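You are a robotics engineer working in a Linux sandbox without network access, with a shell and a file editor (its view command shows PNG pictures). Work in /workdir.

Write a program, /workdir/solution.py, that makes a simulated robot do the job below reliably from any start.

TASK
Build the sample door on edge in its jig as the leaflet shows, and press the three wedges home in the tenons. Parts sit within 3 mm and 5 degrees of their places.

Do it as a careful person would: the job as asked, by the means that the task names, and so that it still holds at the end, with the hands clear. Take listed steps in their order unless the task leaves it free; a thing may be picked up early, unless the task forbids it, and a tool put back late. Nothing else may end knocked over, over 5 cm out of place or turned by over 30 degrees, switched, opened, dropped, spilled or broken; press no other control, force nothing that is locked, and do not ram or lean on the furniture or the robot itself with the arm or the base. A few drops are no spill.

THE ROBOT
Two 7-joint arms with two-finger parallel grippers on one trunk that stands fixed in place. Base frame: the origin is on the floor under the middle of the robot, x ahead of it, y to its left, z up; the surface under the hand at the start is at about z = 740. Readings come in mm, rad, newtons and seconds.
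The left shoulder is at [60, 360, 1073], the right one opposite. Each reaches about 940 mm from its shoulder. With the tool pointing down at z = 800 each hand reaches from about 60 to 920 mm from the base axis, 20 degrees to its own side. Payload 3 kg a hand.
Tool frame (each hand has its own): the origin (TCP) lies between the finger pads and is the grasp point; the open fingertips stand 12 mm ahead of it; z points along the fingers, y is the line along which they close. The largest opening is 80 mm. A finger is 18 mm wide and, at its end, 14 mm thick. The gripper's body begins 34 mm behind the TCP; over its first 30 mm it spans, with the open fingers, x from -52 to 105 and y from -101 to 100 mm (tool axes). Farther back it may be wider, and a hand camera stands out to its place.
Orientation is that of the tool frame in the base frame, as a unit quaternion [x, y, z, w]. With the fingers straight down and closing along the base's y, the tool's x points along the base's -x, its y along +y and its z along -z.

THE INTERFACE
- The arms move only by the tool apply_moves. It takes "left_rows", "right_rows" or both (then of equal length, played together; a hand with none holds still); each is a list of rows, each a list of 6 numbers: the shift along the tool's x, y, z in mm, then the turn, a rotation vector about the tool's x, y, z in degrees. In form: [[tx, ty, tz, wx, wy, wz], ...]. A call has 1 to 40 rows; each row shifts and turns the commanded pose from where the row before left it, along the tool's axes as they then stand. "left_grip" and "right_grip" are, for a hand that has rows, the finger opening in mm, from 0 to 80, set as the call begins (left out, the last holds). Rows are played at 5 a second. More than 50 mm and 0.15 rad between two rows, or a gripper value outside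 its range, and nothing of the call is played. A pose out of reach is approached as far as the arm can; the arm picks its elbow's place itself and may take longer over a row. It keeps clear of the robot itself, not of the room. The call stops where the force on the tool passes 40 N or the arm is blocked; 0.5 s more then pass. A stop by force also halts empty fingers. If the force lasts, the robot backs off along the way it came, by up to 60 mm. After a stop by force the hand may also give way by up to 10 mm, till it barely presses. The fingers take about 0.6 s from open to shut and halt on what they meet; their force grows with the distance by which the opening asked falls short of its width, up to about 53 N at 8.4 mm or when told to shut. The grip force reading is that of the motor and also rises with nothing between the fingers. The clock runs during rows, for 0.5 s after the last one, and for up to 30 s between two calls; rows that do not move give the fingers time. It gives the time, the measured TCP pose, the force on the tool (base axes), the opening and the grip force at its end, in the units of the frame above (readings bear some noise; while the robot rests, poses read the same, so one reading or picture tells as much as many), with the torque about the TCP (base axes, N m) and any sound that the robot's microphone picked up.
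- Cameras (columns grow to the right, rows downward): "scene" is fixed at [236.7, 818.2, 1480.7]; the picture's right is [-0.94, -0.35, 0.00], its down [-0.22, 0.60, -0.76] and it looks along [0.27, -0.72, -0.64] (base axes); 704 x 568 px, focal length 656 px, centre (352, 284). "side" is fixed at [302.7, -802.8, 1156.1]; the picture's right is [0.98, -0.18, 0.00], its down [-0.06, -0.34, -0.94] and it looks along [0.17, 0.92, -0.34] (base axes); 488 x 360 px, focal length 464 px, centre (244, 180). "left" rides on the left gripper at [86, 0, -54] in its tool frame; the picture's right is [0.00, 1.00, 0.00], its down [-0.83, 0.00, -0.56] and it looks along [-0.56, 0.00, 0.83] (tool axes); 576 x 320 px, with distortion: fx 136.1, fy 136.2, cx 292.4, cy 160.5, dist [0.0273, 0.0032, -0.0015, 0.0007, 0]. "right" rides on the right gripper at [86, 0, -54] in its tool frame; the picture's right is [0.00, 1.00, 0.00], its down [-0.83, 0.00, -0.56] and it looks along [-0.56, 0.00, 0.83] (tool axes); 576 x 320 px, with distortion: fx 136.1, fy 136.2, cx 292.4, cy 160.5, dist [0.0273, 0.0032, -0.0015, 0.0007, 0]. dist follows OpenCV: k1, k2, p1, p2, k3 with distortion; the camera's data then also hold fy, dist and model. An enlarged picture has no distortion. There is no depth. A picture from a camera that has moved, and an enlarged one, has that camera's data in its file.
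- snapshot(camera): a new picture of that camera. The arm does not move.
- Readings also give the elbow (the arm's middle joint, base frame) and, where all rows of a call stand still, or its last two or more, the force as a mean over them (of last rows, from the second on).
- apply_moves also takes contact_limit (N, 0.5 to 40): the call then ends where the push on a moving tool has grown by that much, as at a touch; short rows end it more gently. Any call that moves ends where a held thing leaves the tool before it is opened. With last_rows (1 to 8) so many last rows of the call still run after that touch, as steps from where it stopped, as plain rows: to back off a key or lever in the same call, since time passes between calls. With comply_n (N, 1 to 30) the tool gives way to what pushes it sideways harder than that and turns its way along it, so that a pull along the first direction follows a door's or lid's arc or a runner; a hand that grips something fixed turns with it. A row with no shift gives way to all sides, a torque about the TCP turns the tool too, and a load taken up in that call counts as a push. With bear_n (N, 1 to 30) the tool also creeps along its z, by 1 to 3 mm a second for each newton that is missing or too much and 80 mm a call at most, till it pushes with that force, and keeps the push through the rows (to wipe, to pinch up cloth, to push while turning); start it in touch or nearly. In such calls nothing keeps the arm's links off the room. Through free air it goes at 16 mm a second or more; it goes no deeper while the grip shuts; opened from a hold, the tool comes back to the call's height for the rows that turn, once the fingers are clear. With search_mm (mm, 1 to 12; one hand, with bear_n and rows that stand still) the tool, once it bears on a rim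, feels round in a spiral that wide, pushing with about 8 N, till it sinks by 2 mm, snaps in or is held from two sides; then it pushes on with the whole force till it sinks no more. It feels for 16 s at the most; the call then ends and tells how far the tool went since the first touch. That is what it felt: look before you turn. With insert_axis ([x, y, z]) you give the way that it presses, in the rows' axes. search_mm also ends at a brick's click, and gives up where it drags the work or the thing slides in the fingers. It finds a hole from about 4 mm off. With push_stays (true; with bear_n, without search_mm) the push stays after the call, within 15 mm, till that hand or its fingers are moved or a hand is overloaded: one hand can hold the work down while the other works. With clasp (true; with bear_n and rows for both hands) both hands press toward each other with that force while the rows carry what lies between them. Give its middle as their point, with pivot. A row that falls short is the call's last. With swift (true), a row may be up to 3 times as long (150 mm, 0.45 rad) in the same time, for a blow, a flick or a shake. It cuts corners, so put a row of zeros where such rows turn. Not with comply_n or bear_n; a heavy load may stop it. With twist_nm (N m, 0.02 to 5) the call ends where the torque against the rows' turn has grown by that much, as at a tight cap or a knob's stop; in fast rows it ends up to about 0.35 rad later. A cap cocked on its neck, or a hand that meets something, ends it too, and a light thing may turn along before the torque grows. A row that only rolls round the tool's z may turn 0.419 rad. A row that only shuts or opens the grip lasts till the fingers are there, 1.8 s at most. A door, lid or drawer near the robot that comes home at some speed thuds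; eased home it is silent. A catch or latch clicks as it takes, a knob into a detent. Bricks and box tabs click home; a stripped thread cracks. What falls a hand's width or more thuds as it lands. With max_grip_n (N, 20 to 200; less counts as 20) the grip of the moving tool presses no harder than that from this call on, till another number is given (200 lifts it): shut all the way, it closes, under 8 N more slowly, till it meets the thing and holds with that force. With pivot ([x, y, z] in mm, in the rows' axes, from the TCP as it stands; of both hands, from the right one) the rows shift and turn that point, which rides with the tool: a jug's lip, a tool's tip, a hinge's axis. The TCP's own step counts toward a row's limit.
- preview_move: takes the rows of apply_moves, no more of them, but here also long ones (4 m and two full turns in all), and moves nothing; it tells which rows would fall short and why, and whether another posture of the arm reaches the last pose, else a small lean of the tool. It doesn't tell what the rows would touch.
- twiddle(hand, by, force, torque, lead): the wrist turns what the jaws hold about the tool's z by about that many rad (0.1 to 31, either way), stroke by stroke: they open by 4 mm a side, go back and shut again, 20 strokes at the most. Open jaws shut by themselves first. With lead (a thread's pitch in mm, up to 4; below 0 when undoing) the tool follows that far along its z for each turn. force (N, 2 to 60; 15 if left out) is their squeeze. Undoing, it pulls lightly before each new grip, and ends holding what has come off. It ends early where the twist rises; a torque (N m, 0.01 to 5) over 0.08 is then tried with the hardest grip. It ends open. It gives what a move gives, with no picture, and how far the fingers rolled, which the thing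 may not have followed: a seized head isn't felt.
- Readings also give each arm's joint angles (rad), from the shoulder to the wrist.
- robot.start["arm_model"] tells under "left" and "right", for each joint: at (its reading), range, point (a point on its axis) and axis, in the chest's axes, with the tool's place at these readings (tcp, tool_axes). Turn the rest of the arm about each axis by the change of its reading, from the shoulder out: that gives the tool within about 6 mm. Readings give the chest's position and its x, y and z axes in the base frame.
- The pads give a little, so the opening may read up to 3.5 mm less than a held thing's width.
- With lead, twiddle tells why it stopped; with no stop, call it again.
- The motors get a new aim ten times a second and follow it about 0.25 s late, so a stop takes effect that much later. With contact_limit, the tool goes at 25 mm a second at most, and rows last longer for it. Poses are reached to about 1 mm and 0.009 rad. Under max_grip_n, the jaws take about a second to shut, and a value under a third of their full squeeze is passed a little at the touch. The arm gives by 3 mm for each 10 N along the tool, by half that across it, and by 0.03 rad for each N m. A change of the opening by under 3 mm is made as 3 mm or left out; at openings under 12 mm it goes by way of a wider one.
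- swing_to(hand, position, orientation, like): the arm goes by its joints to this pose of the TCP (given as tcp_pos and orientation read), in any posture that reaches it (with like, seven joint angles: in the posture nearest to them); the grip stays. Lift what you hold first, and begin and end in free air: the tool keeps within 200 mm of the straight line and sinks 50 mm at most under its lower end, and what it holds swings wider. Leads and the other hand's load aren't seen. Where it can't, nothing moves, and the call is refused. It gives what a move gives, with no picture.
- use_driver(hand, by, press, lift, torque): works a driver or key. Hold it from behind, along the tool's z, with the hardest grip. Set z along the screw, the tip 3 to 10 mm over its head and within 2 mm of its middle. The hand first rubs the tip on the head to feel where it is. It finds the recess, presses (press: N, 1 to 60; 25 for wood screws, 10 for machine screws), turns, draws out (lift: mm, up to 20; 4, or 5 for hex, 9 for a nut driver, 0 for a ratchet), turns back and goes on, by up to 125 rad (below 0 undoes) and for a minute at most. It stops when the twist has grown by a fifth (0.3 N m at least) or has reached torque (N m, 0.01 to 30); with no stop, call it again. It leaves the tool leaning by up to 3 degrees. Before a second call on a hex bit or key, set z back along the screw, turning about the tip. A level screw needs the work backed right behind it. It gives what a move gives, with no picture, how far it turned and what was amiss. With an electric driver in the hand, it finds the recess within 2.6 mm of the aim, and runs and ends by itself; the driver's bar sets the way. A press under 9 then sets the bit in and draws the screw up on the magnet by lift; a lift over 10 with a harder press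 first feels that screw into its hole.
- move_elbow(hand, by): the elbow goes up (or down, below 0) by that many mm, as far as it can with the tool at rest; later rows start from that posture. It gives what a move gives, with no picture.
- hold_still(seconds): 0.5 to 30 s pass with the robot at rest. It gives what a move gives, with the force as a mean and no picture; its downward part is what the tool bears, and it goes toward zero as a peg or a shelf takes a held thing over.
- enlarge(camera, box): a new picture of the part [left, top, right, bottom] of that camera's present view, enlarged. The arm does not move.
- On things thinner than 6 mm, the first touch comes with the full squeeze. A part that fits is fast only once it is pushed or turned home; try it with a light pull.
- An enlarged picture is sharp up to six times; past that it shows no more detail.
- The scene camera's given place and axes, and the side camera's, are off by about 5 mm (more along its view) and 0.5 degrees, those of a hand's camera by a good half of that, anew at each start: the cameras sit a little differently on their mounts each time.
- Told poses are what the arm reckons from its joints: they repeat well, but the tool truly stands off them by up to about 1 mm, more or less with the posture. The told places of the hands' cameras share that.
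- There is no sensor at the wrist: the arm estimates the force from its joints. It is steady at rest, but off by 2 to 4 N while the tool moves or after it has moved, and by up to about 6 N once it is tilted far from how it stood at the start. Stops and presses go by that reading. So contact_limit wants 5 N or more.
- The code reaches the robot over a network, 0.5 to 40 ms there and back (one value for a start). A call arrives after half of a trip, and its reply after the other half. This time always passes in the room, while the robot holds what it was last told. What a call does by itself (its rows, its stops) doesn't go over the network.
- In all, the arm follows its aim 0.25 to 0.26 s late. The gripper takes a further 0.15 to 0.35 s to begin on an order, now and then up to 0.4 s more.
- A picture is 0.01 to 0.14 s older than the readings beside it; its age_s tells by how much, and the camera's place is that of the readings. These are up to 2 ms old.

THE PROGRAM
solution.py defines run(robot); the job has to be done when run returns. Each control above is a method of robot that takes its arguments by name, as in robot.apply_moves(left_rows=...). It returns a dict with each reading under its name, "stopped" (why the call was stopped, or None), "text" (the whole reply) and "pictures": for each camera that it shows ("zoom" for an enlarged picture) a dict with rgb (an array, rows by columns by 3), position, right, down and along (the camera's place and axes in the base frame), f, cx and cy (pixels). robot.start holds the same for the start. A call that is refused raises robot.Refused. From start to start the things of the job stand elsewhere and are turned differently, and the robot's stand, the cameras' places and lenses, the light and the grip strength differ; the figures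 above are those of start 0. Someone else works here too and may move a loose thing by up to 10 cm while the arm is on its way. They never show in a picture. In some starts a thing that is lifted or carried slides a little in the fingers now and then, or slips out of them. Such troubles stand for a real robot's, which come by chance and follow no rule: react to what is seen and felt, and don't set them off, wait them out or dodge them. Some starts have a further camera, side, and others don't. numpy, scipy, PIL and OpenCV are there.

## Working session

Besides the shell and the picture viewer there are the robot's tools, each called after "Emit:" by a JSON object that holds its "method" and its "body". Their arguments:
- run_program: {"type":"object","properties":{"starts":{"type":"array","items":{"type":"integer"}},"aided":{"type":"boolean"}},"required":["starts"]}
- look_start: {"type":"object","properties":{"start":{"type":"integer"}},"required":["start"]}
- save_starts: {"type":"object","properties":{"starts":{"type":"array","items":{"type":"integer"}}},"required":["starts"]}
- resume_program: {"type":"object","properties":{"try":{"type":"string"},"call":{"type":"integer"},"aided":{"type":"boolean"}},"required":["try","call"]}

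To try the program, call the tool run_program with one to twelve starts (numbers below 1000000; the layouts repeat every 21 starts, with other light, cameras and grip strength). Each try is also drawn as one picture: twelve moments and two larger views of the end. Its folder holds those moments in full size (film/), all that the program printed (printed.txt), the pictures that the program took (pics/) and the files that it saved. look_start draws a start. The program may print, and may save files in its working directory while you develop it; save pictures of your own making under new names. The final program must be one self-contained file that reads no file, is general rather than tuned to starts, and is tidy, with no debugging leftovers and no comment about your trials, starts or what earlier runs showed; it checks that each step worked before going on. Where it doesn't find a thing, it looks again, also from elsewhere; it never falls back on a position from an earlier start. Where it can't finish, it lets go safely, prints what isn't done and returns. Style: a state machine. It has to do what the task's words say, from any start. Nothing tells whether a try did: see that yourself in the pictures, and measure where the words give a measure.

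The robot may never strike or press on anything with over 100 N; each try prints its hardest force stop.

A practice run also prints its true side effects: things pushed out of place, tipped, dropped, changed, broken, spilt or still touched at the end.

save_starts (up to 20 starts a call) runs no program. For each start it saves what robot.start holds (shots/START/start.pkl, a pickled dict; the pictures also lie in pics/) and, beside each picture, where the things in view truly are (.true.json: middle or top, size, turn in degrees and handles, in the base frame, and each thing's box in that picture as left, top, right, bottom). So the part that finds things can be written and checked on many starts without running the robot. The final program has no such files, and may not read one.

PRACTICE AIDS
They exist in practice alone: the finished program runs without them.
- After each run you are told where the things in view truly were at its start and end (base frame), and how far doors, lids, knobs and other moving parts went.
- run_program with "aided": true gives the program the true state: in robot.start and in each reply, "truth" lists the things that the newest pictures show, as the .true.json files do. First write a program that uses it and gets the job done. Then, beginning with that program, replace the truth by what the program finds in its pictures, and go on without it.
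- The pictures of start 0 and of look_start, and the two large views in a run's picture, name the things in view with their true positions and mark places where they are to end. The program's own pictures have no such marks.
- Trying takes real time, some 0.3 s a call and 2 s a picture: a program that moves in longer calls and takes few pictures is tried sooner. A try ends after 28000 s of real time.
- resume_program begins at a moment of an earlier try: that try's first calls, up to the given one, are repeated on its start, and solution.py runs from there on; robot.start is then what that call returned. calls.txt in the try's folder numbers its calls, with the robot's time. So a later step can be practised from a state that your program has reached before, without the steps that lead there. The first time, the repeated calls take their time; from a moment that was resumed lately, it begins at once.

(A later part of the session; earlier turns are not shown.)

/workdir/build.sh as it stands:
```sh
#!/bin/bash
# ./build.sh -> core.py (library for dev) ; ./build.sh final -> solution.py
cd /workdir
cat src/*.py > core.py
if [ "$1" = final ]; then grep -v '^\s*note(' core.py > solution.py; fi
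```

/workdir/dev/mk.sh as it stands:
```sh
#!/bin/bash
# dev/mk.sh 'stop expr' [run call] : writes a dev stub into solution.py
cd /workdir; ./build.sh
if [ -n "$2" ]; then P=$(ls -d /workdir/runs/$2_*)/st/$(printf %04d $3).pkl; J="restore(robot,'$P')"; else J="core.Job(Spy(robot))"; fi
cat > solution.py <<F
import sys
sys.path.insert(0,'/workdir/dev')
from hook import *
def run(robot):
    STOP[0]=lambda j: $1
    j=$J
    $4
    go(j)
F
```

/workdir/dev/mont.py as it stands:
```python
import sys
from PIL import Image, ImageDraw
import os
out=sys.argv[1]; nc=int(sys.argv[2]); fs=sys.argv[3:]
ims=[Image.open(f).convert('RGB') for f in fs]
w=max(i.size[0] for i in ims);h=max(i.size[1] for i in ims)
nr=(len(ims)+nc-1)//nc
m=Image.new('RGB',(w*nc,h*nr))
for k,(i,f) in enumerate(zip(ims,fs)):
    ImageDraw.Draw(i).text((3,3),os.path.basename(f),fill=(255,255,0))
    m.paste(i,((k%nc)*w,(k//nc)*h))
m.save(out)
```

```bash
cd /workdir && tail -n 20 /tmp/fa.txt; tail -n 20 /tmp/fb.txt; cat dev/hook.py; cat dev/exp_pull.py
```

```text
0 OK calls 235 cpu 45 drops 0 {'slide': 1, 'put_aside': 0, 'search': 0, 'recover': 0} passes 3 worst 2.3 []
2 OK calls 258 cpu 48 drops 0 {'slide': 0, 'put_aside': 2, 'search': 0, 'recover': 0} passes 4 worst 3.3 []
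13 OK calls 247 cpu 51 drops 0 {'slide': 1, 'put_aside': 1, 'search': 0, 'recover': 0} passes 3 worst 2.5 []
14 OK calls 278 cpu 53 drops 0 {'slide': 1, 'put_aside': 3, 'search': 0, 'recover': 0} passes 3 worst 1.4 []
15 OK calls 254 cpu 55 drops 0 {'slide': 1, 'put_aside': 1, 'search': 0, 'recover': 0} passes 4 worst 1.4 []
1 OK calls 250 cpu 50 drops 0 {'slide': 0, 'put_aside': 2, 'search': 0, 'recover': 0} passes 3 worst 2.0 []
3 OK calls 247 cpu 46 drops 0 {'slide': 1, 'put_aside': 1, 'search': 0, 'recover': 0} passes 3 worst 2.9 []
4 OK calls 262 cpu 53 drops 0 {'slide': 0, 'put_aside': 3, 'search': 0, 'recover': 0} passes 3 worst 2.0 []
import sys,os,time,pickle,traceback,copy
sys.path.insert(0,'/workdir'); sys.dont_write_bytecode=True
import numpy as np,cv2
np.set_printoptions(precision=2,suppress=True,linewidth=200)
import core
LOG=open('log.txt','w'); T0=time.time(); NOW=[0,0]; PICS=[0]
os.makedirs('ov',exist_ok=True); os.makedirs('st',exist_ok=True)
STOP=[None]; SPY=[None]
class Halt(BaseException): pass
def draw(views,things):
    ims=[]
    for v in views:
        im=v.rgb.copy()
        for th in things:
            t=core.Track(v,th,things,1.0)
            if t.count:
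                uv=v.project(core.moved(th.pose,t.points))[0]
                for p,q in zip(uv,t.support()):
                    x,y=np.rint(p).astype(int); im[max(y-1,0):y+1,max(x-1,0):x+1]=(0,255,255) if q>.4 else (255,0,255)
        ims.append(im)
    if not ims: return
    w=max(i.shape[1] for i in ims);h=max(i.shape[0] for i in ims)
    ims=[np.pad(i,((0,h-i.shape[0]),(0,w-i.shape[1]),(0,0))) for i in ims]
    if len(ims)>1 and len(ims)%2: ims.append(ims[0]*0)
    im=np.vstack([np.hstack(ims[i:i+2]) for i in range(0,len(ims),2)])
    PICS[0]+=1; cv2.imwrite(f'ov/{PICS[0]:03d}.jpg',im[...,::-1],[1,90]); return f'ov/{PICS[0]:03d}'
QUIET=open('quiet.txt','w')
def note(text,views=None,things=(),job=None,quiet=False,trouble=None):
    if trouble is not None and not isinstance(trouble,core.Trouble): text+='\n'+traceback.format_exc()
    if quiet: return print(NOW[1],text,file=QUIET,flush=True)
    if views: text+=' #'+str(draw(views,things))
    print(f'[{NOW[1]} {NOW[0]:.0f}s r{time.time()-T0:.0f} c{time.process_time():.0f}]',text,file=LOG,flush=True)
    if text.startswith('view_door') and SPY[0].truth:
        print('      truth:','; '.join(f"{t['name']} {t['centre']} z {t['foot_top_z']} yaw {t['yaw']} tilt {t['tilt']}" for t in SPY[0].truth if abs(t['centre'][0]-things[0].pose[0,3])<15 and abs(t['centre'][1]-things[0].pose[1,3])<170).replace('.0',''),file=LOG,flush=True)
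    if job is not None:
        r=job.robot; job.robot=None
        p=f'st/{NOW[1]:04d}.pkl'
        pickle.dump(job,open(p if not os.path.exists(p) else p[:-4]+job.state+'.pkl','wb')); job.robot=r
        if STOP[0] and STOP[0](job): raise Halt()
core.note=note
class Spy:
    def __init__(s,r): s.r=r; s.start=r.start; s.Refused=r.Refused; s.truth=r.start.get('truth'); SPY[0]=s
    def __getattr__(s,k):
        def f(**kw):
            try: rep=getattr(s.r,k)(**kw)
            except s.Refused as e:
                note(f'   > REFUSED {k} {e}'); raise
            NOW[1]+=1
            if 'time_s' in rep: NOW[0]=rep['time_s']
            if rep.get('truth'): s.truth=rep['truth']
            extra=[l for l in rep['text'].split('\n') if not l.startswith(('time_s','left_','right_','chest')) and 'joints allow' not in l]
            extra=[l for l in extra if not l.startswith('stops so far')]
            if k not in('enlarge','preview_move') and (extra or rep['stopped']): note(f"   > {k} {' '.join(extra)[:200]} |{rep.get('heard')}")
            return rep
        return f
def restore(robot,path):
    job=pickle.load(open(path,'rb')); job.robot=Spy(robot); job.sounds=''
    for k,v in dict(latest=None,searches=0,chance=np.random.default_rng(0)).items(): job.__dict__.setdefault(k,v)
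    NOW[1]=int(os.path.basename(path)[:4])
    for t in job.things: t.shape=core.SHAPES[t.name]
    for s in job.seats:
        n=core.Seat(s.name,s.place[0,3],s.place[2,3]); s.entry,s.depth,s.play=n.entry,n.depth,n.play
    return job
def go(job):
    try: job.run()
    except Halt: note('halt')
    except Exception: note(traceback.format_exc()); traceback.print_exc()
def inject(plan,seed=0):
    """dev only: drop one part of each listed family somewhere on a carry"""
    rng=np.random.default_rng(seed+int(abs(SPY[0].start['left_tcp_pos'][0])*10)); plan=[[f,int(rng.integers({'board':5,'wedge':3,'rail':5,'stile':2}[f]))] for f in plan]
    follow,travel=core.Cell.follow,core.Cell.try_travel; armed=[False]
    def try_travel(s,arm,tool):
        if arm.held:
            for p in plan:
                if p[0]==core.family(arm.held.name):
                    p[1]-=1; armed[0]|=p[1]==-1
        return travel(s,arm,tool)
    def f(s,arm,poses,**o):
        if armed[0] and arm.held and len(poses)>3:
            armed[0]=False; k=max(1,int(rng.random()**1.5*len(poses))); follow(s,arm,poses[:k]); th,arm.held=arm.held,None
            note(f'INJECT drop {th.name} at {th.pose[:3,3]}'); s.set_grip(arm,min(80,arm.opening+14)); s.set_grip(arm,0)
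            raise core.Lost(f'the {th.name} has left the fingers')
        return follow(s,arm,poses,**o)
    core.Cell.follow,core.Cell.try_travel=f,try_travel

def inject_lift(plan,seed=0):
    """dev only: drop one part of each listed family while it is lifted"""
    rng=np.random.default_rng(seed+int(abs(SPY[0].start['left_tcp_pos'][0])*10)); plan=[[f,int(rng.integers({'board':6,'wedge':3,'rail':3,'stile':2}[f]))] for f in plan]
    lift=core.Hands.lift
    def f(s,arm,height=70.0):
        hit=False
        if arm.held and height==70:
            for p in plan:
                if p[0]==core.family(arm.held.name):
                    p[1]-=1; hit|=p[1]==-1
        if not hit: return lift(s,arm,height)
        lift(s,arm,float(rng.uniform(25,75))); th,arm.held=arm.held,None
        note(f'INJECT lift drop {th.name} at {th.pose[:3,3]}'); s.set_grip(arm,min(80,arm.opening+6)); s.set_grip(arm,0)
        raise core.Lost(f'the {th.name} has left the fingers')
    core.Hands.lift=f
from hook import *
from core import *
def plan(j,spots):
    A,B=j.arms; rail=max(j.loose(),key=lambda t:t.pose[2,3]); leaf=j.thing('leaflet')
    g=grasps_of(rail.name); g=g[np.flatnonzero((g.holds[:,2,3]>30)&(g.holds[:,2,2]<-0.85))]
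    c,o=j.pick_costs(A,rail,g); i=c.argmin(); pick=Pick(c[i],A,rail,g[i],o[i]); tool=rail.pose@g.poses[i]
    note(f'pick {c[i]} {g.poses[i][:3,3]} z {tool[:3,2]} y {tool[:3,1]} x {tool[:3,0]}')
    L=leaf.pose@turn(Y,np.degrees(np.arctan2(151,265))); root=moved(inverse(L)@rail.pose,(0,0,SHOULDER_LOW)); note(f'root {root}')
    hand=A.boxes(tool,A.postures(tool)[0][0]); room=np.vstack([j.room([leaf]),hand,B.base_box()])
    R=Rotation.random(6000,random_state=0).as_matrix(); R=R[R[:,:,2]@L[:3,0]>0.6]
    for u,v in spots:
        p=moved(L,(0,root[1]+u,root[2]+v)); tools=np.array([frame(r,p)@shift(z=-12) for r in R])
        tools=offset(tools,-L[:3,0]*(np.abs(R[:,:,0]@L[:3,0])*9.3+np.abs(R[:,:,1]@L[:3,0])*14.7)[:,None])
        jt,st=B.postures(tools); gap=B.gaps(tools,room,0,None,jt); gl=B.gaps(offset(tools,-L[:3,0]*5),leaf.boxes(),0,None,jt)
        cost=np.where((gap>12)&(gl>3),st+2*(1-R[:,:,2]@L[:3,0])-np.minimum(gap,40)/40,np.inf)
        note(f'spot {u} {v} cost {cost.min():.2f} gap {gap[cost.argmin()]:.0f} z {tools[cost.argmin()][:3,2]} maxgap {gap[np.isfinite(st)].max(initial=-99)}')
        if np.isfinite(cost.min()): return pick,tools[cost.argmin()],L,root
def run(robot):
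    j=restore(robot,'/workdir/runs/037_start40/st/0054.pkl'); A,B=j.arms
    pick,press,L,root=plan(j,[(-100,0),(-120,0)]); n=L[:3,0]; rail=pick.thing
    tool=rail.pose@pick.grasp.poses
    j.approach(A,rail,offset(tool,-STAND_OFF*way_in(tool)),pick.opening); tool=rail.pose@pick.grasp.poses
    j.close_on(A,rail,tool,way_in(tool),pick.grasp)
    j.set_grip(B,0); pre=offset(press,(0,-60,70))@shift(z=-20); j.travel(B,pre); j.straight(B,offset(press,-10*n))
    a0,fa,fb=A.tool,A.force,B.force
    def show(t):
        note(f'{t} A {to_twist(inverse(a0)@A.tool)*[1,1,1,57,57,57]} f {A.force-fa} open {A.opening} B {(B.tool-press)[:3,3]@n:.1f} f {B.force-fb}')
    show('start')
    j.straight(B,offset(press,2*n),3); show('touch'); d=unit(press[:3,3]-A.tool[:3,3]); p0=B.tool
    for k in range(3,60,3):
        s=j.straight(B,offset(p0,k*d),3); show(f'{k} {s}')
        if k%12==6 or s: robot.enlarge(camera='scene',box=SC)
        if s: break
    j.straight(B,offset(press,-10*n)); show('back'); robot.enlarge(camera='scene',box=SC)
SC=[430,220,630,380]
if __name__=='__main__':
    j=pickle.load(open('/workdir/runs/037_start40/st/0054.pkl','rb'))
    for t in j.things: t.shape=SHAPES[t.name]
    plan(j,[(-40,0),(-50,0),(-60,0),(-80,0),(-100,0),(-120,0)]); plan(j,[(-50,100),(-100,100),(-150,100)])
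```

```bash
cd /workdir && cp -r src src_ctx11 && dev/mk.sh False && cat solution.py && (OMP_NUM_THREADS=1 nohup nice python dev/fake.py -d 0.1 -s 1 0 1 3 4 8 12 13 14 15 > /tmp/fc.txt 2>&1 &)
```

```text
import sys
sys.path.insert(0,'/workdir/dev')
from hook import *
def run(robot):
    STOP[0]=lambda j: False
    j=core.Job(Spy(robot))
    
    go(j)
```

Emit:
{"method": "run_program", "body": {"starts": [63,55,56,57]}}

```text
start 63: the program ran to its end; ended at 787 s after 563 calls; force stops 0; side effects: none; picture: runs/042_start63/film.png
truly, at the start (base frame, mm): hinge stile middle [429.0, -32.0, 758.0], turned -94.0 degrees; lock stile middle [348.0, 51.0, 758.0], turned -81.0 degrees; end rail middle [729.0, 436.0, 751.0], turned 28.0 degrees; lock rail middle [409.0, 184.0, 751.0], turned 59.0 degrees; end rail middle [654.0, 45.0, 751.0], turned 16.0 degrees; red door board middle [401.0, -280.0, 767.0], turned -90.0 degrees; red door board middle [533.0, -280.0, 767.0], turned -90.0 degrees; white door board middle [489.0, -280.0, 767.0], turned -90.0 degrees; white door board middle [621.0, -280.0, 767.0], turned -90.0 degrees; red door board middle [445.0, -280.0, 767.0], turned -90.0 degrees; red door board middle [577.0, -280.0, 767.0], turned -90.0 degrees; tenon wedge middle [468.0, 425.0, 763.0], turned -90.0 degrees; tenon wedge middle [516.0, 425.0, 763.0], turned -90.0 degrees; tenon wedge middle [564.0, 425.0, 763.0], turned -90.0 degrees; mitred side middle [521.0, -533.0, 751.0], turned 0.0 degrees; leaflet middle [795.0, 9.0, 873.0], turned -91.0 degrees
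truly, at the end (base frame, mm): hinge stile middle [556.0, 19.0, 766.0], turned -90.0 degrees; lock stile middle [556.0, 19.0, 922.0], turned -90.0 degrees; end rail middle [556.0, -113.0, 853.0], turned 90.0 degrees; lock rail middle [556.0, 19.0, 853.0], turned -90.0 degrees; end rail middle [556.0, 151.0, 853.0], turned -90.0 degrees; red door board middle [556.0, -47.0, 887.0], turned -90.0 degrees; red door board middle [556.0, 85.0, 800.0], turned -90.0 degrees; white door board middle [557.0, 85.0, 843.0], turned -90.0 degrees; white door board middle [556.0, -47.0, 843.0], turned -90.0 degrees; red door board middle [557.0, 85.0, 887.0], turned -90.0 degrees; red door board middle [556.0, -47.0, 800.0], turned -90.0 degrees; tenon wedge middle [556.0, -113.0, 943.0], turned -90.0 degrees; tenon wedge middle [556.0, 19.0, 943.0], turned -90.0 degrees; tenon wedge middle [556.0, 151.0, 943.0], turned -90.0 degrees; mitred side middle [521.0, -533.0, 751.0], turned 0.0 degrees
The door is built and wedged.

start 55: the program ran to its end; ended at 813 s after 574 calls; force stops 0; side effects: none; picture: runs/042_start55/film.png
truly, at the start (base frame, mm): hinge stile middle [568.0, -123.0, 758.0], turned -86.0 degrees; lock stile middle [443.0, -230.0, 758.0], turned -95.0 degrees; end rail middle [475.0, 33.0, 751.0], turned -151.0 degrees; lock rail middle [653.0, -230.0, 773.0], turned 177.0 degrees; end rail middle [653.0, 83.0, 751.0], turned -90.0 degrees; red door board middle [501.0, -430.0, 767.0], turned -90.0 degrees; red door board middle [633.0, -430.0, 767.0], turned -90.0 degrees; white door board middle [589.0, -430.0, 767.0], turned -90.0 degrees; white door board middle [721.0, -430.0, 767.0], turned -90.0 degrees; red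 door board middle [545.0, -430.0, 767.0], turned -90.0 degrees; red door board middle [677.0, -430.0, 767.0], turned -90.0 degrees; tenon wedge middle [568.0, 275.0, 763.0], turned -90.0 degrees; tenon wedge middle [616.0, 275.0, 763.0], turned -90.0 degrees; tenon wedge middle [664.0, 275.0, 763.0], turned -90.0 degrees; leaflet middle [877.0, -54.0, 873.0], turned -95.0 degrees
truly, at the end (base frame, mm): hinge stile middle [656.0, -130.0, 766.0], turned -90.0 degrees; lock stile middle [656.0, -130.0, 922.0], turned -90.0 degrees; end rail middle [657.0, -262.0, 853.0], turned 90.0 degrees; lock rail middle [656.0, -130.0, 853.0], turned -90.0 degrees; end rail middle [656.0, 1.0, 853.0], turned -90.0 degrees; red door board middle [657.0, -64.0, 887.0], turned 90.0 degrees; red door board middle [656.0, -64.0, 800.0], turned -90.0 degrees; white door board middle [656.0, -64.0, 843.0], turned 90.0 degrees; white door board middle [656.0, -196.0, 843.0], turned 90.0 degrees; red door board middle [656.0, -196.0, 887.0], turned 90.0 degrees; red door board middle [656.0, -196.0, 800.0], turned 90.0 degrees; tenon wedge middle [657.0, -262.0, 943.0], turned -90.0 degrees; tenon wedge middle [656.0, -130.0, 943.0], turned -89.0 degrees; tenon wedge middle [656.0, 1.0, 943.0], turned -90.0 degrees
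The door is built and wedged.

start 56: the program ran to its end; ended at 1142 s after 812 calls; force stops 0; side effects: none; picture: runs/042_start56/film.png
truly, at the start (base frame, mm): hinge stile middle [356.0, 5.0, 758.0], turned -91.0 degrees; lock stile middle [298.0, -43.0, 758.0], turned -94.0 degrees; end rail middle [394.0, -2.0, 779.0], turned -96.0 degrees; lock rail middle [534.0, 60.0, 765.0], turned -13.0 degrees; end rail middle [545.0, -50.0, 751.0], turned -1.0 degrees; red door board middle [301.0, -330.0, 767.0], turned -90.0 degrees; red door board middle [433.0, -330.0, 767.0], turned -90.0 degrees; white door board middle [389.0, -330.0, 767.0], turned -90.0 degrees; white door board middle [521.0, -330.0, 767.0], turned -90.0 degrees; red door board middle [345.0, -330.0, 767.0], turned -90.0 degrees; red door board middle [477.0, -330.0, 767.0], turned -90.0 degrees; tenon wedge middle [368.0, 375.0, 763.0], turned -90.0 degrees; tenon wedge middle [416.0, 375.0, 763.0], turned -90.0 degrees; tenon wedge middle [464.0, 375.0, 763.0], turned -90.0 degrees; leaflet middle [687.0, 13.0, 873.0], turned -91.0 degrees
truly, at the end (base frame, mm): hinge stile middle [456.0, -30.0, 766.0], turned -90.0 degrees; lock stile middle [456.0, -31.0, 922.0], turned -90.0 degrees; end rail middle [456.0, 101.0, 853.0], turned -90.0 degrees; lock rail middle [456.0, -31.0, 853.0], turned 90.0 degrees; end rail middle [456.0, -163.0, 853.0], turned 90.0 degrees; red door board middle [456.0, -97.0, 887.0], turned -90.0 degrees; red door board middle [457.0, 35.0, 887.0], turned -90.0 degrees; white door board middle [456.0, 35.0, 843.0], turned -90.0 degrees; white door board middle [456.0, -97.0, 843.0], turned -90.0 degrees; red door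 board middle [456.0, 35.0, 800.0], turned -90.0 degrees; red door board middle [456.0, -97.0, 800.0], turned -90.0 degrees; tenon wedge middle [456.0, -163.0, 943.0], turned -90.0 degrees; tenon wedge middle [456.0, -31.0, 943.0], turned -90.0 degrees; tenon wedge middle [456.0, 101.0, 943.0], turned -90.0 degrees; mitred side middle [421.0, -583.0, 751.0], turned 0.0 degrees; mitred side middle [421.0, -647.0, 751.0], turned 180.0 degrees
Trouble in state deliver: the rail's side cannot be made out
Trouble in state deliver: the rail's side cannot be made out
Trouble in state fetch: the end rail has left the fingers
The door is built and wedged.

start 57: the program ran to its end; ended at 933 s after 686 calls; force stops 0; side effects: none; picture: runs/042_start57/film.png
truly, at the start (base frame, mm): hinge stile middle [521.0, -6.0, 758.0], turned -96.0 degrees; lock stile middle [404.0, 52.0, 758.0], turned -80.0 degrees; end rail middle [699.0, -65.0, 751.0], turned -172.0 degrees; lock rail middle [453.0, 164.0, 767.0], turned -81.0 degrees; end rail middle [679.0, 146.0, 751.0], turned 9.0 degrees; red door board middle [451.0, -280.0, 767.0], turned -90.0 degrees; red door board middle [583.0, -280.0, 767.0], turned -90.0 degrees; white door board middle [539.0, -280.0, 767.0], turned -90.0 degrees; white door board middle [671.0, -280.0, 767.0], turned -90.0 degrees; red door board middle [495.0, -280.0, 767.0], turned -90.0 degrees; red door board middle [627.0, -280.0, 767.0], turned -90.0 degrees; tenon wedge middle [518.0, 425.0, 763.0], turned -90.0 degrees; tenon wedge middle [566.0, 425.0, 763.0], turned -90.0 degrees; tenon wedge middle [614.0, 425.0, 763.0], turned -90.0 degrees; leaflet middle [826.0, 109.0, 873.0], turned -88.0 degrees
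truly, at the end (base frame, mm): hinge stile middle [606.0, 20.0, 766.0], turned -90.0 degrees; lock stile middle [606.0, 20.0, 922.0], turned -90.0 degrees; end rail middle [606.0, 152.0, 853.0], turned -90.0 degrees; lock rail middle [606.0, 20.0, 853.0], turned -90.0 degrees; end rail middle [606.0, -112.0, 853.0], turned 90.0 degrees; red door board middle [606.0, 86.0, 887.0], turned -90.0 degrees; red door board middle [606.0, 86.0, 800.0], turned -90.0 degrees; white door board middle [606.0, 86.0, 843.0], turned -90.0 degrees; white door board middle [606.0, -46.0, 843.0], turned -90.0 degrees; red door board middle [606.0, -46.0, 887.0], turned -90.0 degrees; red door board middle [606.0, -46.0, 800.0], turned -90.0 degrees; tenon wedge middle [606.0, -112.0, 943.0], turned -90.0 degrees; tenon wedge middle [606.0, 20.0, 943.0], turned 90.0 degrees; tenon wedge middle [606.0, 152.0, 943.0], turned 90.0 degrees
Trouble in state deliver: the end rail has left the fingers
Trouble in state fit_in: the wedge has left the fingers
The door is built and wedged.
```

```bash
cd /workdir; cat /tmp/fc.txt; cat dev/lg.sh; grep -n "drag\|TROUBLE\|groove\|side" runs/042_start56/log.txt | head -50; grep -n "drag" runs/042_start{63,55,57}/log.txt
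```

```text
0 OK calls 335 cpu 60 drops 4 {'slide': 2, 'put_aside': 0, 'search': 4, 'recover': 4} passes 7 worst 2.3 ['slipped']
1 OK calls 344 cpu 95 drops 3 {'slide': 3, 'put_aside': 2, 'search': 3, 'recover': 3} passes 6 worst 2.0 ['slipped']
3 FAIL wedge calls 335 cpu 65 drops 1 {'slide': 1, 'put_aside': 1, 'search': 12, 'recover': 12} passes 3 worst 2.9 ['slipped', 'the wedge cannot be grasped']
4 FAIL red board calls 377 cpu 110 drops 3 {'slide': 4, 'put_aside': 3, 'search': 14, 'recover': 14} passes 5 worst 2.0 ['slipped', 'the red board cannot be grasped']
8 FAIL red board calls 389 cpu 191 drops 5 {'slide': 8, 'put_aside': 2, 'search': 14, 'recover': 15} passes 4 worst 2.7 ['slipped', 'the hands find no place to meet', 'the red board cannot be grasped']
12 FAIL lock rail calls 199 cpu 75 drops 2 {'slide': 0, 'put_aside': 0, 'search': 13, 'recover': 13} passes 3 worst 1.8 ['slipped', 'the end rail cannot be grasped']
13 FAIL end rail calls 182 cpu 38 drops 1 {'slide': 1, 'put_aside': 1, 'search': 11, 'recover': 11} passes 2 worst 2.5 ['slipped', 'the end rail cannot be grasped']
14 OK calls 309 cpu 53 drops 1 {'slide': 2, 'put_aside': 3, 'search': 1, 'recover': 1} passes 4 worst 1.6 ['slipped']
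15 OK calls 368 cpu 73 drops 4 {'slide': 4, 'put_aside': 1, 'search': 4, 'recover': 4} passes 8 worst 1.7 ['slipped']
#!/bin/bash
# dev/lg.sh RUN START [from call] [to call] : short log
d=$(ls -d /workdir/runs/$(printf %03d $1)_start$2); 
grep -v "N |None$\|\] check\|==\|truth\|view_door\|meet cost\|slot \|step \|deliver " $d/log.txt | sed 's/ [0-9]*s r[0-9]* c[0-9]*\]/]/; s/  */ /g; s/\[ /[/g; s/ \]/]/g; s/ after (0, 0, 0)//; s/; the commanded pose.*//; s/#ov\//#/; s/stops so far: [0-9]*, the hardest at [0-9]* N//' | awk -v a=${3:-0} -v b=${4:-99999} '{n=substr($1,2)+0; if(n>=a&&n<=b)print}' | cut -c1-220
26:[69 68s r131 c25] == put_aside
34:[84 91s r161 c28] == put_aside
39:[91 104s r181 c29] drag end rail by [   0. -120.    0.] 0 deg right cost 0.0 opening 75.0 then 0.651991025486798
50:[115 143s r223 c33] == put_aside
76:[171 228s r339 c45] groove side 1 q 0.76 n 28 dark [0.79 0.83 0.88] #ov/016
78:[176 236s r350 c46] groove side -1 q 0.54 n 28 dark [-0.04 -0.02  0.01] #ov/017
123:[238 321s r489 c58] groove side 1 q 0.78 n 29 dark [0.36 0.37 0.39] #ov/025
136:[257 355s r538 c60] groove side -1 q 0.21 n 27 dark [-0.69 -0.18  0.89] #ov/026
137:[257 355s r538 c60] TROUBLE the rail's side cannot be made out
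142:[268 372s r562 c62] groove side 1 q 0.71 n 25 dark [0.72 0.77 0.81] #ov/028
144:[273 379s r572 c63] groove side -1 q 0.25 n 28 dark [-0.75 -0.54  0.59] #ov/029
145:[273 379s r572 c63] TROUBLE the rail's side cannot be made out
150:[282 393s r597 c65] groove side 1 q 0.72 n 28 dark [0.83 0.97 1.12] #ov/031
152:[287 401s r610 c65] groove side -1 q 0.73 n 27 dark [1.06 1.11 1.14] #ov/032
158:[303 428s r653 c68] == put_aside
186:[367 501s r756 c82] groove side 1 q 0.62 n 14 dark [0.47 0.73 0.83] #ov/037
190:[376 518s r780 c83] groove side -1 q 0.75 n 36 dark [0.76 0.85 0.91] #ov/038
214:[421 585s r890 c91] TROUBLE the end rail has left the fingers
243:[483 653s r974 c102] groove side 1 q 0.71 n 29 dark [0.85 1.01 1.06] #ov/047
245:[488 665s r993 c103] groove side -1 q 0.54 n 29 dark [0.01 0.08 0.1 ] #ov/048
runs/042_start63/log.txt:23:[55 30s r83 c20] drag end rail by [ 12. 120.   0.] 0 deg left cost 0.0 opening 75.0 then 1.0095123080004444
runs/042_start55/log.txt:31:[72 74s r135 c24] drag end rail by [ 48.04 -11.01   0.  ] 6 deg left cost 0.0 opening 75.0 then 1.3238880491444334
runs/042_start57/log.txt:32:[74 76s r143 c26] drag end rail by [  12. -230.    0.] 0 deg left cost 0.0 opening 75.0 then 1.0908303034319595
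```

```bash
cd /workdir && sed -n 225,378p src/50_finding.py
```

```text
def place_exactly(views, thing, others, reaches=(5.0, 1.5), spread=FREE):
    """Fit one thing.  Returns the support of each of its visible edge points."""
    return supports(fit(showing(views, thing), [thing], {thing: (thing.pose, spread)}, others, reaches)[0], thing)


def coloured_share(views, thing, others):
    """How much of the thing's visible surface has its colour, and from how many points that is told."""
    points, votes = moved(thing.pose, thing.shape.core), []
    for view in views:
        pixels, depth = view.project(points)
        inside, eye = view.holds(pixels, depth, 2), view.pose[:3, 3]
        if inside.any():
            rays = unit(points[inside] - eye)
            way = thing.cast(eye, rays)
            hit = np.isfinite(way)
            if hit.any():
                clear = view.unhidden(eye + rays[hit] * way[hit, None], others)
                votes += list(view.coloured(thing.shape.colour, pixels[inside][hit][clear]))
    return np.mean(votes) if votes else 0.0, len(votes)


def quality(support, doubt=15):
    """The mean support, less where there are few points to tell by."""
    return support.sum() / (len(support) + doubt)


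def look_for(views, thing, poses, others, spread=NEARLY):
    """Fit the thing's outline from each of the poses on.

    Returns how well edges and colour bear out the best fit, and its pose.
    """
    def attempt(pose):
        seen = Thing(thing.name, thing.shape.outline, pose)
        value = quality(place_exactly(views, seen, others, (6.0, 3.0, 1.2), spread), 6)
        if thing.shape.colour:
            value *= coloured_share(views, Thing(thing.name, thing.shape, seen.pose), others)[0]
        return value - apart(seen.pose, poses[0])[0] / 350, seen.pose

    return max(map(attempt, poses), key=first)


def evidence(support):
    """Edges that are there speak for a guess, missing ones against it."""
    return (support - 0.35).sum()


def variants(names, pose):
    """The things of these kinds, each way round, whose bodies have the same outline in that pose."""
    middle = shift(*SHAPES[names[0]].boxes[0, :3])
    return [Thing(name, SHAPES[name], pose @ middle @ flip @ inverse(middle))
            for name in names for flip in SHAPES[name].flips]


def pick_out(hull, names, known):
    """The best thing of one of these like-sized kinds in the hull, and how well it is borne out."""
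    shape = SHAPES[names[0]]
    long = (shape.high - shape.low).argmax()
    best = (None, 0.0)
    for guess in hull.guesses(shape, 5):
        others = [thing for thing in known if box_gaps(thing.boxes(), moved_boxes(guess, shape.boxes)).min() < 60]
        level = np.degrees(np.arctan2(guess[2, long - 1], guess[2, long - 2]))
        trials = [Thing(names[0], shape, guess @ turn(np.eye(3)[long], level + roll)) for roll in range(0, 180, 30)]
        rough = max(trials, key=lambda thing: quality(place_exactly(hull.views, thing, others, (7.0, 4.0, 2.0))))
        fits = [(thing, place_exactly(hull.views, thing, others, (3.0, 1.5))) for thing in variants(names, rough.pose)]
        thing, support = max(fits, key=lambda pair: evidence(pair[1]) * (1 + 0.08 * pair[0].pose[2, 2]))
        value = quality(support) * np.clip(0.6 + hull.filling(shape, thing.pose[None])[0], 0, 1)
        note(f"  guess {guess[:3, 3]} -> {thing.pose[:3, 3]} q {quality(support):.2f} value {value:.2f}", quiet=True)
        if value > best[1]:
            best = thing, value
        if value > 0.66:
            break
    return best


def in_fingers(views, thing, tool, others):
    """The pose of a held thing that may have slid, and how well it is borne out.

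    Its contour, and the few edges that run across the picture, tell most about a slide and count once more.
    """
    grip = inverse(tool) @ thing.pose

    def attempt(x, z, angle, spread):
        seen = Thing(thing.name, thing.shape.outline, tool @ shift(x, 0, z) @ turn(Y, angle) @ grip)
        spread = np.abs(np.kron(np.eye(2), grip[:3, :3].T)) @ spread
        tracks = fit(views, [seen], {seen: (seen.pose, spread)}, others, (4.0, 2.0, 1.0))[0]
        contour, across = np.hstack([(track.solid(-3) != track.solid(3), np.abs(track.normal[:, 1]) > 0.7)
                                     for track in tracks] + [np.zeros((2, 0), bool)])
        support = supports(tracks, seen)
        value = 0.4 * quality(support, 3) + 0.35 * quality(support[contour], 3) + 0.25 * quality(support[across], 3)
        return value - sum(apart(tool, seen.pose @ inverse(grip))) / 350, seen.pose

    best = attempt(0, 0, 0, FIRM)
    for enough, step, turns in ((1.0, 5, range(-10, 11, 5)), (0.5, 9, range(-32, 33, 8))):
        if best[0] < enough:
            slides = itertools.product(range(-2 * step, 3 * step, step), range(-step, 3 * step, step), turns)
            value, pose = max((attempt(*slide, SLID) for slide in slides), key=first)
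            best = max(best, (value - 0.015, pose), key=first)
    return best


def levelled(pose):
    """The pose with its most upright axis set exactly upright, if it nearly is."""
    axis = pose[:3, np.abs(pose[2, :3]).argmax()]
    swing = np.cross(axis * np.sign(axis[2]), Z)
    return frame(rotation(swing) @ pose[:3, :3], pose[:3, 3]) if np.linalg.norm(swing) < 0.2 else pose


def groove_darkness(views, rail, side, others):
    """How much darker than its lips the middle of one narrow side of a rail looks, as a log ratio."""
    seen = Thing("lock rail", SHAPES["lock rail"], rail.pose)
    value = quality(place_exactly(views, seen, others, (6.0, 3.0, 1.2), np.array([3, 3, 3, 0.02, 0.02, 0.02])))
    ratios = []
    for view, z in itertools.product(views, range(-62, 45, 3)):
        points = moved(seen.pose, [(18 * side, y, z) for y in (-8, 8, -3.3, 0, 3.3)])
        pixels, depth = view.project(points)
        if view.holds(pixels, depth, 2).all() and view.unhidden(points, others).all():
            light = np.log([cv2.getRectSubPix(view.rgb, (3, 3), tuple(pixel)).mean() + 3 for pixel in pixels])
            ratios.append(light[:2].min() - np.sort(light[2:])[:2].mean())
    note(f"groove side {side} q {value:.2f} n {len(ratios)} dark {np.percentile(ratios, (20, 50, 80)) if ratios else 0}", views=views, things=[seen])
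    if value < 0.3 or len(ratios) < 6:
        raise Trouble("the rail's side cannot be made out")
    return np.median(ratios)


def stile_evidence(views, stile, others):
    """How much speaks for each of the stile's variants."""
    return np.array([max(evidence(place_exactly(views, Thing(each.name, each.shape.outline, each.pose @ shift(slide)),
                                                others, (5.0, 2.5, 1.2), NEARLY)) for slide in (0, -8, 8))
                     for each in variants(STILES, stile.pose)])


def in_slots(views, poses, names, known):
    """The things of these kinds that stand in the slots of a rack."""
    trials, found = [Thing(names[0], SHAPES[names[0]], pose) for pose in poses], []
    top = trials[0].shape.core
    for trial in trials:
        points, votes = moved(trial.pose, top[top[:, 2] > 0]), {name: [] for name in names}
        for view in views:
            pixels, depth = view.project(points)
            seen = view.holds(pixels, depth)
            if seen.any():
                seen &= view.unhidden(points, [other for other in trials + known if other is not trial])
                for name in names:
                    votes[name] += list(view.coloured(SHAPES[name].colour, pixels[seen]))
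        share, name = max((sum(votes[name]) / (len(votes[name]) + 2), name) for name in names)
        note(f"slot {name} {share:.2f}")
        if share > 0.45:
            found.append(Thing(name, SHAPES[name], trial.pose))
    spread = np.array([0.7, 0.7, 0.5, 0.02, 0.01, 0.01])
    values = [quality(place_exactly(views, thing, found + known, (3.0, 1.2), spread)) for thing in found]
    note(f"slot fits {np.round(values, 2)}")
    return [thing for thing, value in zip(found, values) if value > 0.2]
```

```bash
cd /workdir && dev/lg.sh 42 56 225 305; python dev/mont.py /tmp/m.png 3 runs/042_start56/ov/02[4-9].jpg runs/042_start56/ov/03[012].jpg
```

```text
[225] preview left 46 left hand would fall short: row 24, 25, 26, 27, 28, 29, 30, 31, 32, 33, 34, 35, 36, 37, 38, 39, 40 (row 24: the arm would meet the robot's body; short by 27.0 mm and 0.157 rad; another posture of th
[226] preview left 70 left hand would fall short: row 21, 22, 23, 24, 25, 26, 27, 28, 29, 30, 31, 32, 33, 34, 35, 36, 37, 38, 39, 40 (row 21: the arm would meet the robot's body; short by 27.0 mm and 0.105 rad; another p
[227] preview left 40 left hand would fall short: row 21, 22, 23, 24, 25, 26, 27, 28, 29, 30, 31, 32, 33, 36 (row 21: the arm would meet the other arm; short by 11.0 mm and 0.035 rad; another posture of the arm reaches t
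[227] no way for left
[228] preview left 40 left hand would fall short: row 22, 24, 25, 26, 27, 28, 29, 31, 32, 33, 34, 35, 36, 37, 38, 39 (row 22: the arm would meet the other arm; short by 25.0 mm and 0.052 rad; another posture of the arm r
[228] no way for left
[229] preview left 47 left hand would fall short: row 23, 24, 25, 26, 27, 28, 29, 30, 31, 32, 33, 34, 35, 36, 37, 38, 39, 40 (row 23: the arm would meet the robot's body; short by 6.0 mm and 0.035 rad; another posture of
[229] no way for left
[232] preview left 40 left hand would fall short: row 28 (row 28: the arm would meet the robot's body; short by 21.0 mm and 0.087 rad; another posture of the arm reaches the last pose)
[233] preview left 43 left hand would fall short: row 25, 26, 27, 28, 29, 30, 31, 32, 33, 34, 35, 36 (row 25: the arm would meet the robot's body; short by 24.0 mm and 0.07 rad; another posture of the arm reaches the las
[233] no way for left
[234] preview left 36 left hand would fall short: row 23, 24, 25 (row 23: the arm would meet the robot's body; short by 11.0 mm and 0.035 rad; another posture of the arm reaches the last pose)
[235] preview left 41 left hand would fall short: row 25, 26, 27, 28, 29, 30, 36, 37, 38, 39, 40 (row 25: the arm would meet the robot's body; short by 12.0 mm and 0.035 rad; another posture of the arm reaches the last p
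[235] no way for left
[238] groove side 1 q 0.78 n 29 dark [0.36 0.37 0.39] #025
[240] no way for left
[240] no way for left
[240] no way for left
[241] preview left 70 left hand would fall short: row 3, 4, 5, 6, 7, 8, 9, 10, 11, 12, 13 (row 3: the arm would meet the robot's body; short by 49.0 mm and 0.122 rad; another posture of the arm reaches the last pose)
[242] preview left 37 left hand would fall short: row 10, 13, 14, 15, 16, 17, 18, 19, 20, 21, 22, 23, 24, 25, 26, 27, 28, 29, 30, 31, 32, 33, 34, 35, 36 (row 10: the arm would meet the robot's body; short by 31.0 mm and 
[243] preview left 42 left hand would fall short: row 10, 13, 14, 15, 16, 17, 18, 21, 22, 23, 24, 25, 26, 27, 28, 29, 30, 31, 32, 33, 34, 35, 36, 37, 38, 39, 40 (row 10: the arm would meet the robot's body; short by 31.0
[244] preview left 40 left hand would fall short: row 10, 13, 14, 15, 16, 17, 18, 19, 22, 24, 25, 26, 27, 28, 29, 30, 31, 32, 33, 34, 35, 36, 37, 38, 39 (row 10: the arm would meet the robot's body; short by 31.0 mm and 
[246] > apply_moves left hand out of reach, approached as far as the arm can: row 10 (row 10: the arm would meet the robot's body; short by 31.0 mm and 0.105 rad) |None
[247] > apply_moves left hand out of reach, approached as far as the arm can: row 1 (row 1: the arm would meet the other arm; short by 6.0 mm and 0.017 rad) |None
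[247] travel left left 429.5 122.6 joints [1.63 -0.24 0.19 2.6 -0.76 1.69 0.18] planned [-0.17 -1.02 -0.14 2.72 -0.12 1.44 -0.22]
[257] groove side -1 q 0.21 n 27 dark [-0.69 -0.18 0.89] #026
[257] TROUBLE the rail's side cannot be made out
[259] grip lock rail q 0.75 opening 35.1 change [-0.18 -0.01 0.58 0. -3.67 0.08] #027
[268] groove side 1 q 0.71 n 25 dark [0.72 0.77 0.81] #028
[273] groove side -1 q 0.25 n 28 dark [-0.75 -0.54 0.59] #029
[273] TROUBLE the rail's side cannot be made out
[275] grip lock rail q 0.78 opening 35.1 change [0.65 0.01 0.06 -0.03 -3.79 -0.] #030
[282] groove side 1 q 0.72 n 28 dark [0.83 0.97 1.12] #031
[287] groove side -1 q 0.73 n 27 dark [1.06 1.11 1.14] #032
[294] pass_on q 0.79 moved [2.3 0.2] #033
[303] grip lock rail q 0.82 opening 9.0 change [0.12 1.27 -0.35 0.44 -0.02 0.09] #034
```

View /tmp/m.png

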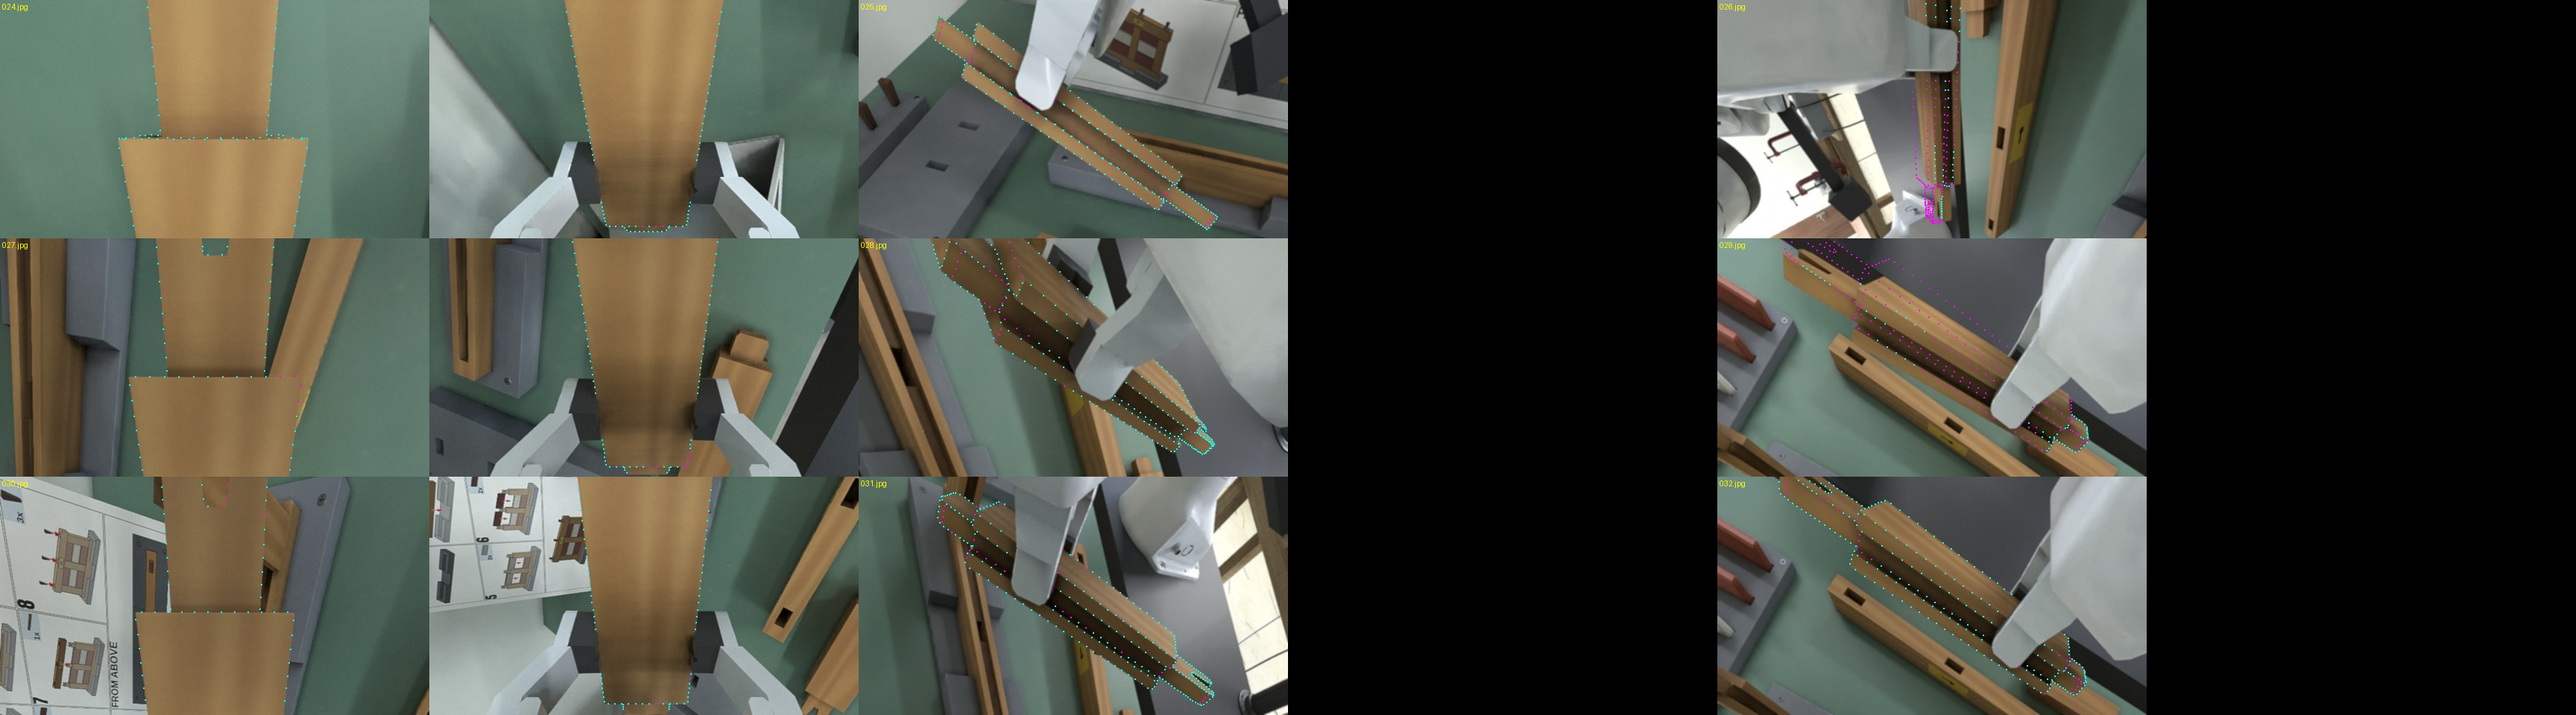

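```bash
cd /workdir && for d in runs/0{2[5-9],3[0-9],4[0-9]}_start*; do [ -f $d/log.txt ] && grep -n -B3 "TROUBLE.*left the fingers" $d/log.txt | grep -v INJECT | grep -q "left the" && { echo "#### $d"; grep -B2 "TROUBLE.*left the fingers" $d/log.txt | cut -c1-170 | awk '/INJECT/{skip=2} {if(skip>0){skip--} else print}' ; }; done 2>/dev/null | grep -v "^--" | sed 's/ r[0-9]* c[0-9]*\]/]/; s/  */ /g' | head -120
```

```text
#### runs/032_start28
[319 536s] TROUBLE the red board has left the fingers
[512 840s] TROUBLE the wedge has left the fingers
#### runs/032_start30
[339 552s] TROUBLE the white board has left the fingers
[381 604s] confirm white board q 0.73 moved [2.6 0.7] #ov/049
[384 610s] > apply_moves stopped in row 2 (left hand): the held thing left the tool; the commanded pose is now the measured one |None
[384 610s] TROUBLE the white board has left the fingers
#### runs/032_start31
[316 551s] == fit_in
[787 1211s] TROUBLE the wedge has left the fingers
#### runs/035_start32
[73 72s] == put_aside
[75 78s] > apply_moves stopped in row 4 (left hand): the held thing left the tool; the commanded pose is now the measured one |None
[75 78s] TROUBLE the lock stile has left the fingers
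[163 189s] confirm hinge stile q 0.84 moved [0.9 0.4] #ov/007
[167 197s] > apply_moves stopped in row 3 (left hand): the held thing left the tool; the commanded pose is now the measured one |None
[167 197s] TROUBLE the hinge stile has left the fingers
#### runs/035_start36
[392 584s] confirm white board q 0.75 moved [1.8 0.9] #ov/055
[396 592s] > apply_moves stopped in row 3 (right hand): the held thing left the tool; the commanded pose is now the measured one |None
[396 592s] TROUBLE the white board has left the fingers
[444 634s] confirm white board q 0.75 moved [1.9 0.7] #ov/056
[448 641s] > apply_moves stopped in row 3 (right hand): the held thing left the tool; the commanded pose is now the measured one |None
[448 641s] TROUBLE the white board has left the fingers
#### runs/037_start38
[147 176s] meet cost 2.0 at [466.02 120.5 950.64] stay False
[149 181s] > apply_moves heard: thud stopped in row 19 (left hand): the held thing left the tool; the commanded pose is now the measured one |thud
[149 181s] TROUBLE the end rail has left the fingers
[335 433s] meet cost 2.4 at [475.42 -83.51 942.28] stay False
[337 436s] > apply_moves heard: thud stopped in row 9 (right hand): the held thing left the tool; the commanded pose is now the measured one |thud
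[337 436s] TROUBLE the end rail has left the fingers
[468 608s] confirm red board q 0.79 moved [1.5 0.9] #ov/051
[471 614s] > apply_moves stopped in row 2 (right hand): the held thing left the tool; the commanded pose is now the measured one |None
[471 614s] TROUBLE the red board has left the fingers
[711 873s] confirm red board q 0.80 moved [2. 0.9] #ov/068
[715 880s] > apply_moves stopped in row 3 (left hand): the held thing left the tool; the commanded pose is now the measured one |None
[715 880s] TROUBLE the red board has left the fingers
#### runs/041_start34
[98 111s] confirm hinge stile q 0.89 moved [1.1 0.8] #ov/005
[307 350s] confirm lock rail q 0.88 moved [2. 0.7] #ov/022
[428 508s] confirm end rail q 0.87 moved [1.1 0.1] #ov/032
[432 515s] > apply_moves stopped in row 3 (right hand): the held thing left the tool; the commanded pose is now the measured one |None
[432 515s] TROUBLE the end rail has left the fingers
[593 740s] confirm white board q 0.64 moved [2. 0.7] #ov/052
[764 897s] confirm white board q 0.66 moved [1.6 0.6] #ov/054
[1099 1298s] confirm wedge q 0.74 moved [0.8 0.1] #ov/086
#### runs/041_start42
[109 122s] confirm end rail q 0.86 moved [1.4 0.2] #ov/010
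[369 480s] confirm red board q 0.73 moved [1.3 0.5] #ov/043
[537 711s] confirm red board q 0.73 moved [1.7 0.4] #ov/064
[670 886s] confirm lock stile q 0.87 moved [1.1 0.4] #ov/077
[759 984s] confirm wedge q 0.75 moved [1.4 0.2] #ov/083
#### runs/041_start43
[79 80s] confirm end rail q 0.74 moved [0.7 0.1] #ov/003
[155 171s] confirm hinge stile q 0.86 moved [1.3 0.3] #ov/006
[481 596s] confirm red board q 0.73 moved [1.6 0.7] #ov/039
[565 694s] confirm red board q 0.70 moved [1.3 0.7] #ov/045
[808 1038s] confirm wedge q 0.69 moved [1.4 0.3] #ov/081
[869 1095s] == fit_in
[871 1098s] > apply_moves heard: thud stopped in row 7 (left hand): the held thing left the tool; the commanded pose is now the measured one |thud
[871 1098s] TROUBLE the wedge has left the fingers
#### runs/041_start54
[61 53s] confirm hinge stile q 0.86 moved [1. 0.4] #ov/001
[210 247s] confirm lock rail q 0.84 moved [2.2 0.5] #ov/016
[408 519s] confirm red board q 0.74 moved [1.1 0.3] #ov/040
[518 656s] confirm white board q 0.80 moved [1.9 0.6] #ov/051
[689 878s] confirm wedge q 0.74 moved [1.8 0.2] #ov/072
#### runs/042_start56
[418 580s] confirm end rail q 0.87 moved [2. 0.9] #ov/044
[421 585s] > apply_moves stopped in row 2 (right hand): the held thing left the tool; the commanded pose is now the measured one |None
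[421 585s] TROUBLE the end rail has left the fingers
#### runs/042_start57
[238 318s] meet cost 1.8 at [ 511.45 138.16 1006.09] stay False
[240 321s] > apply_moves heard: thud stopped in row 5 (right hand): the held thing left the tool; the commanded pose is now the measured one |thud
[240 321s] TROUBLE the end rail has left the fingers
[611 852s] == fit_in
[613 857s] > apply_moves heard: thud stopped in row 16 (left hand): the held thing left the tool; the commanded pose is now the measured one |thud
[613 857s] TROUBLE the wedge has left the fingers
```

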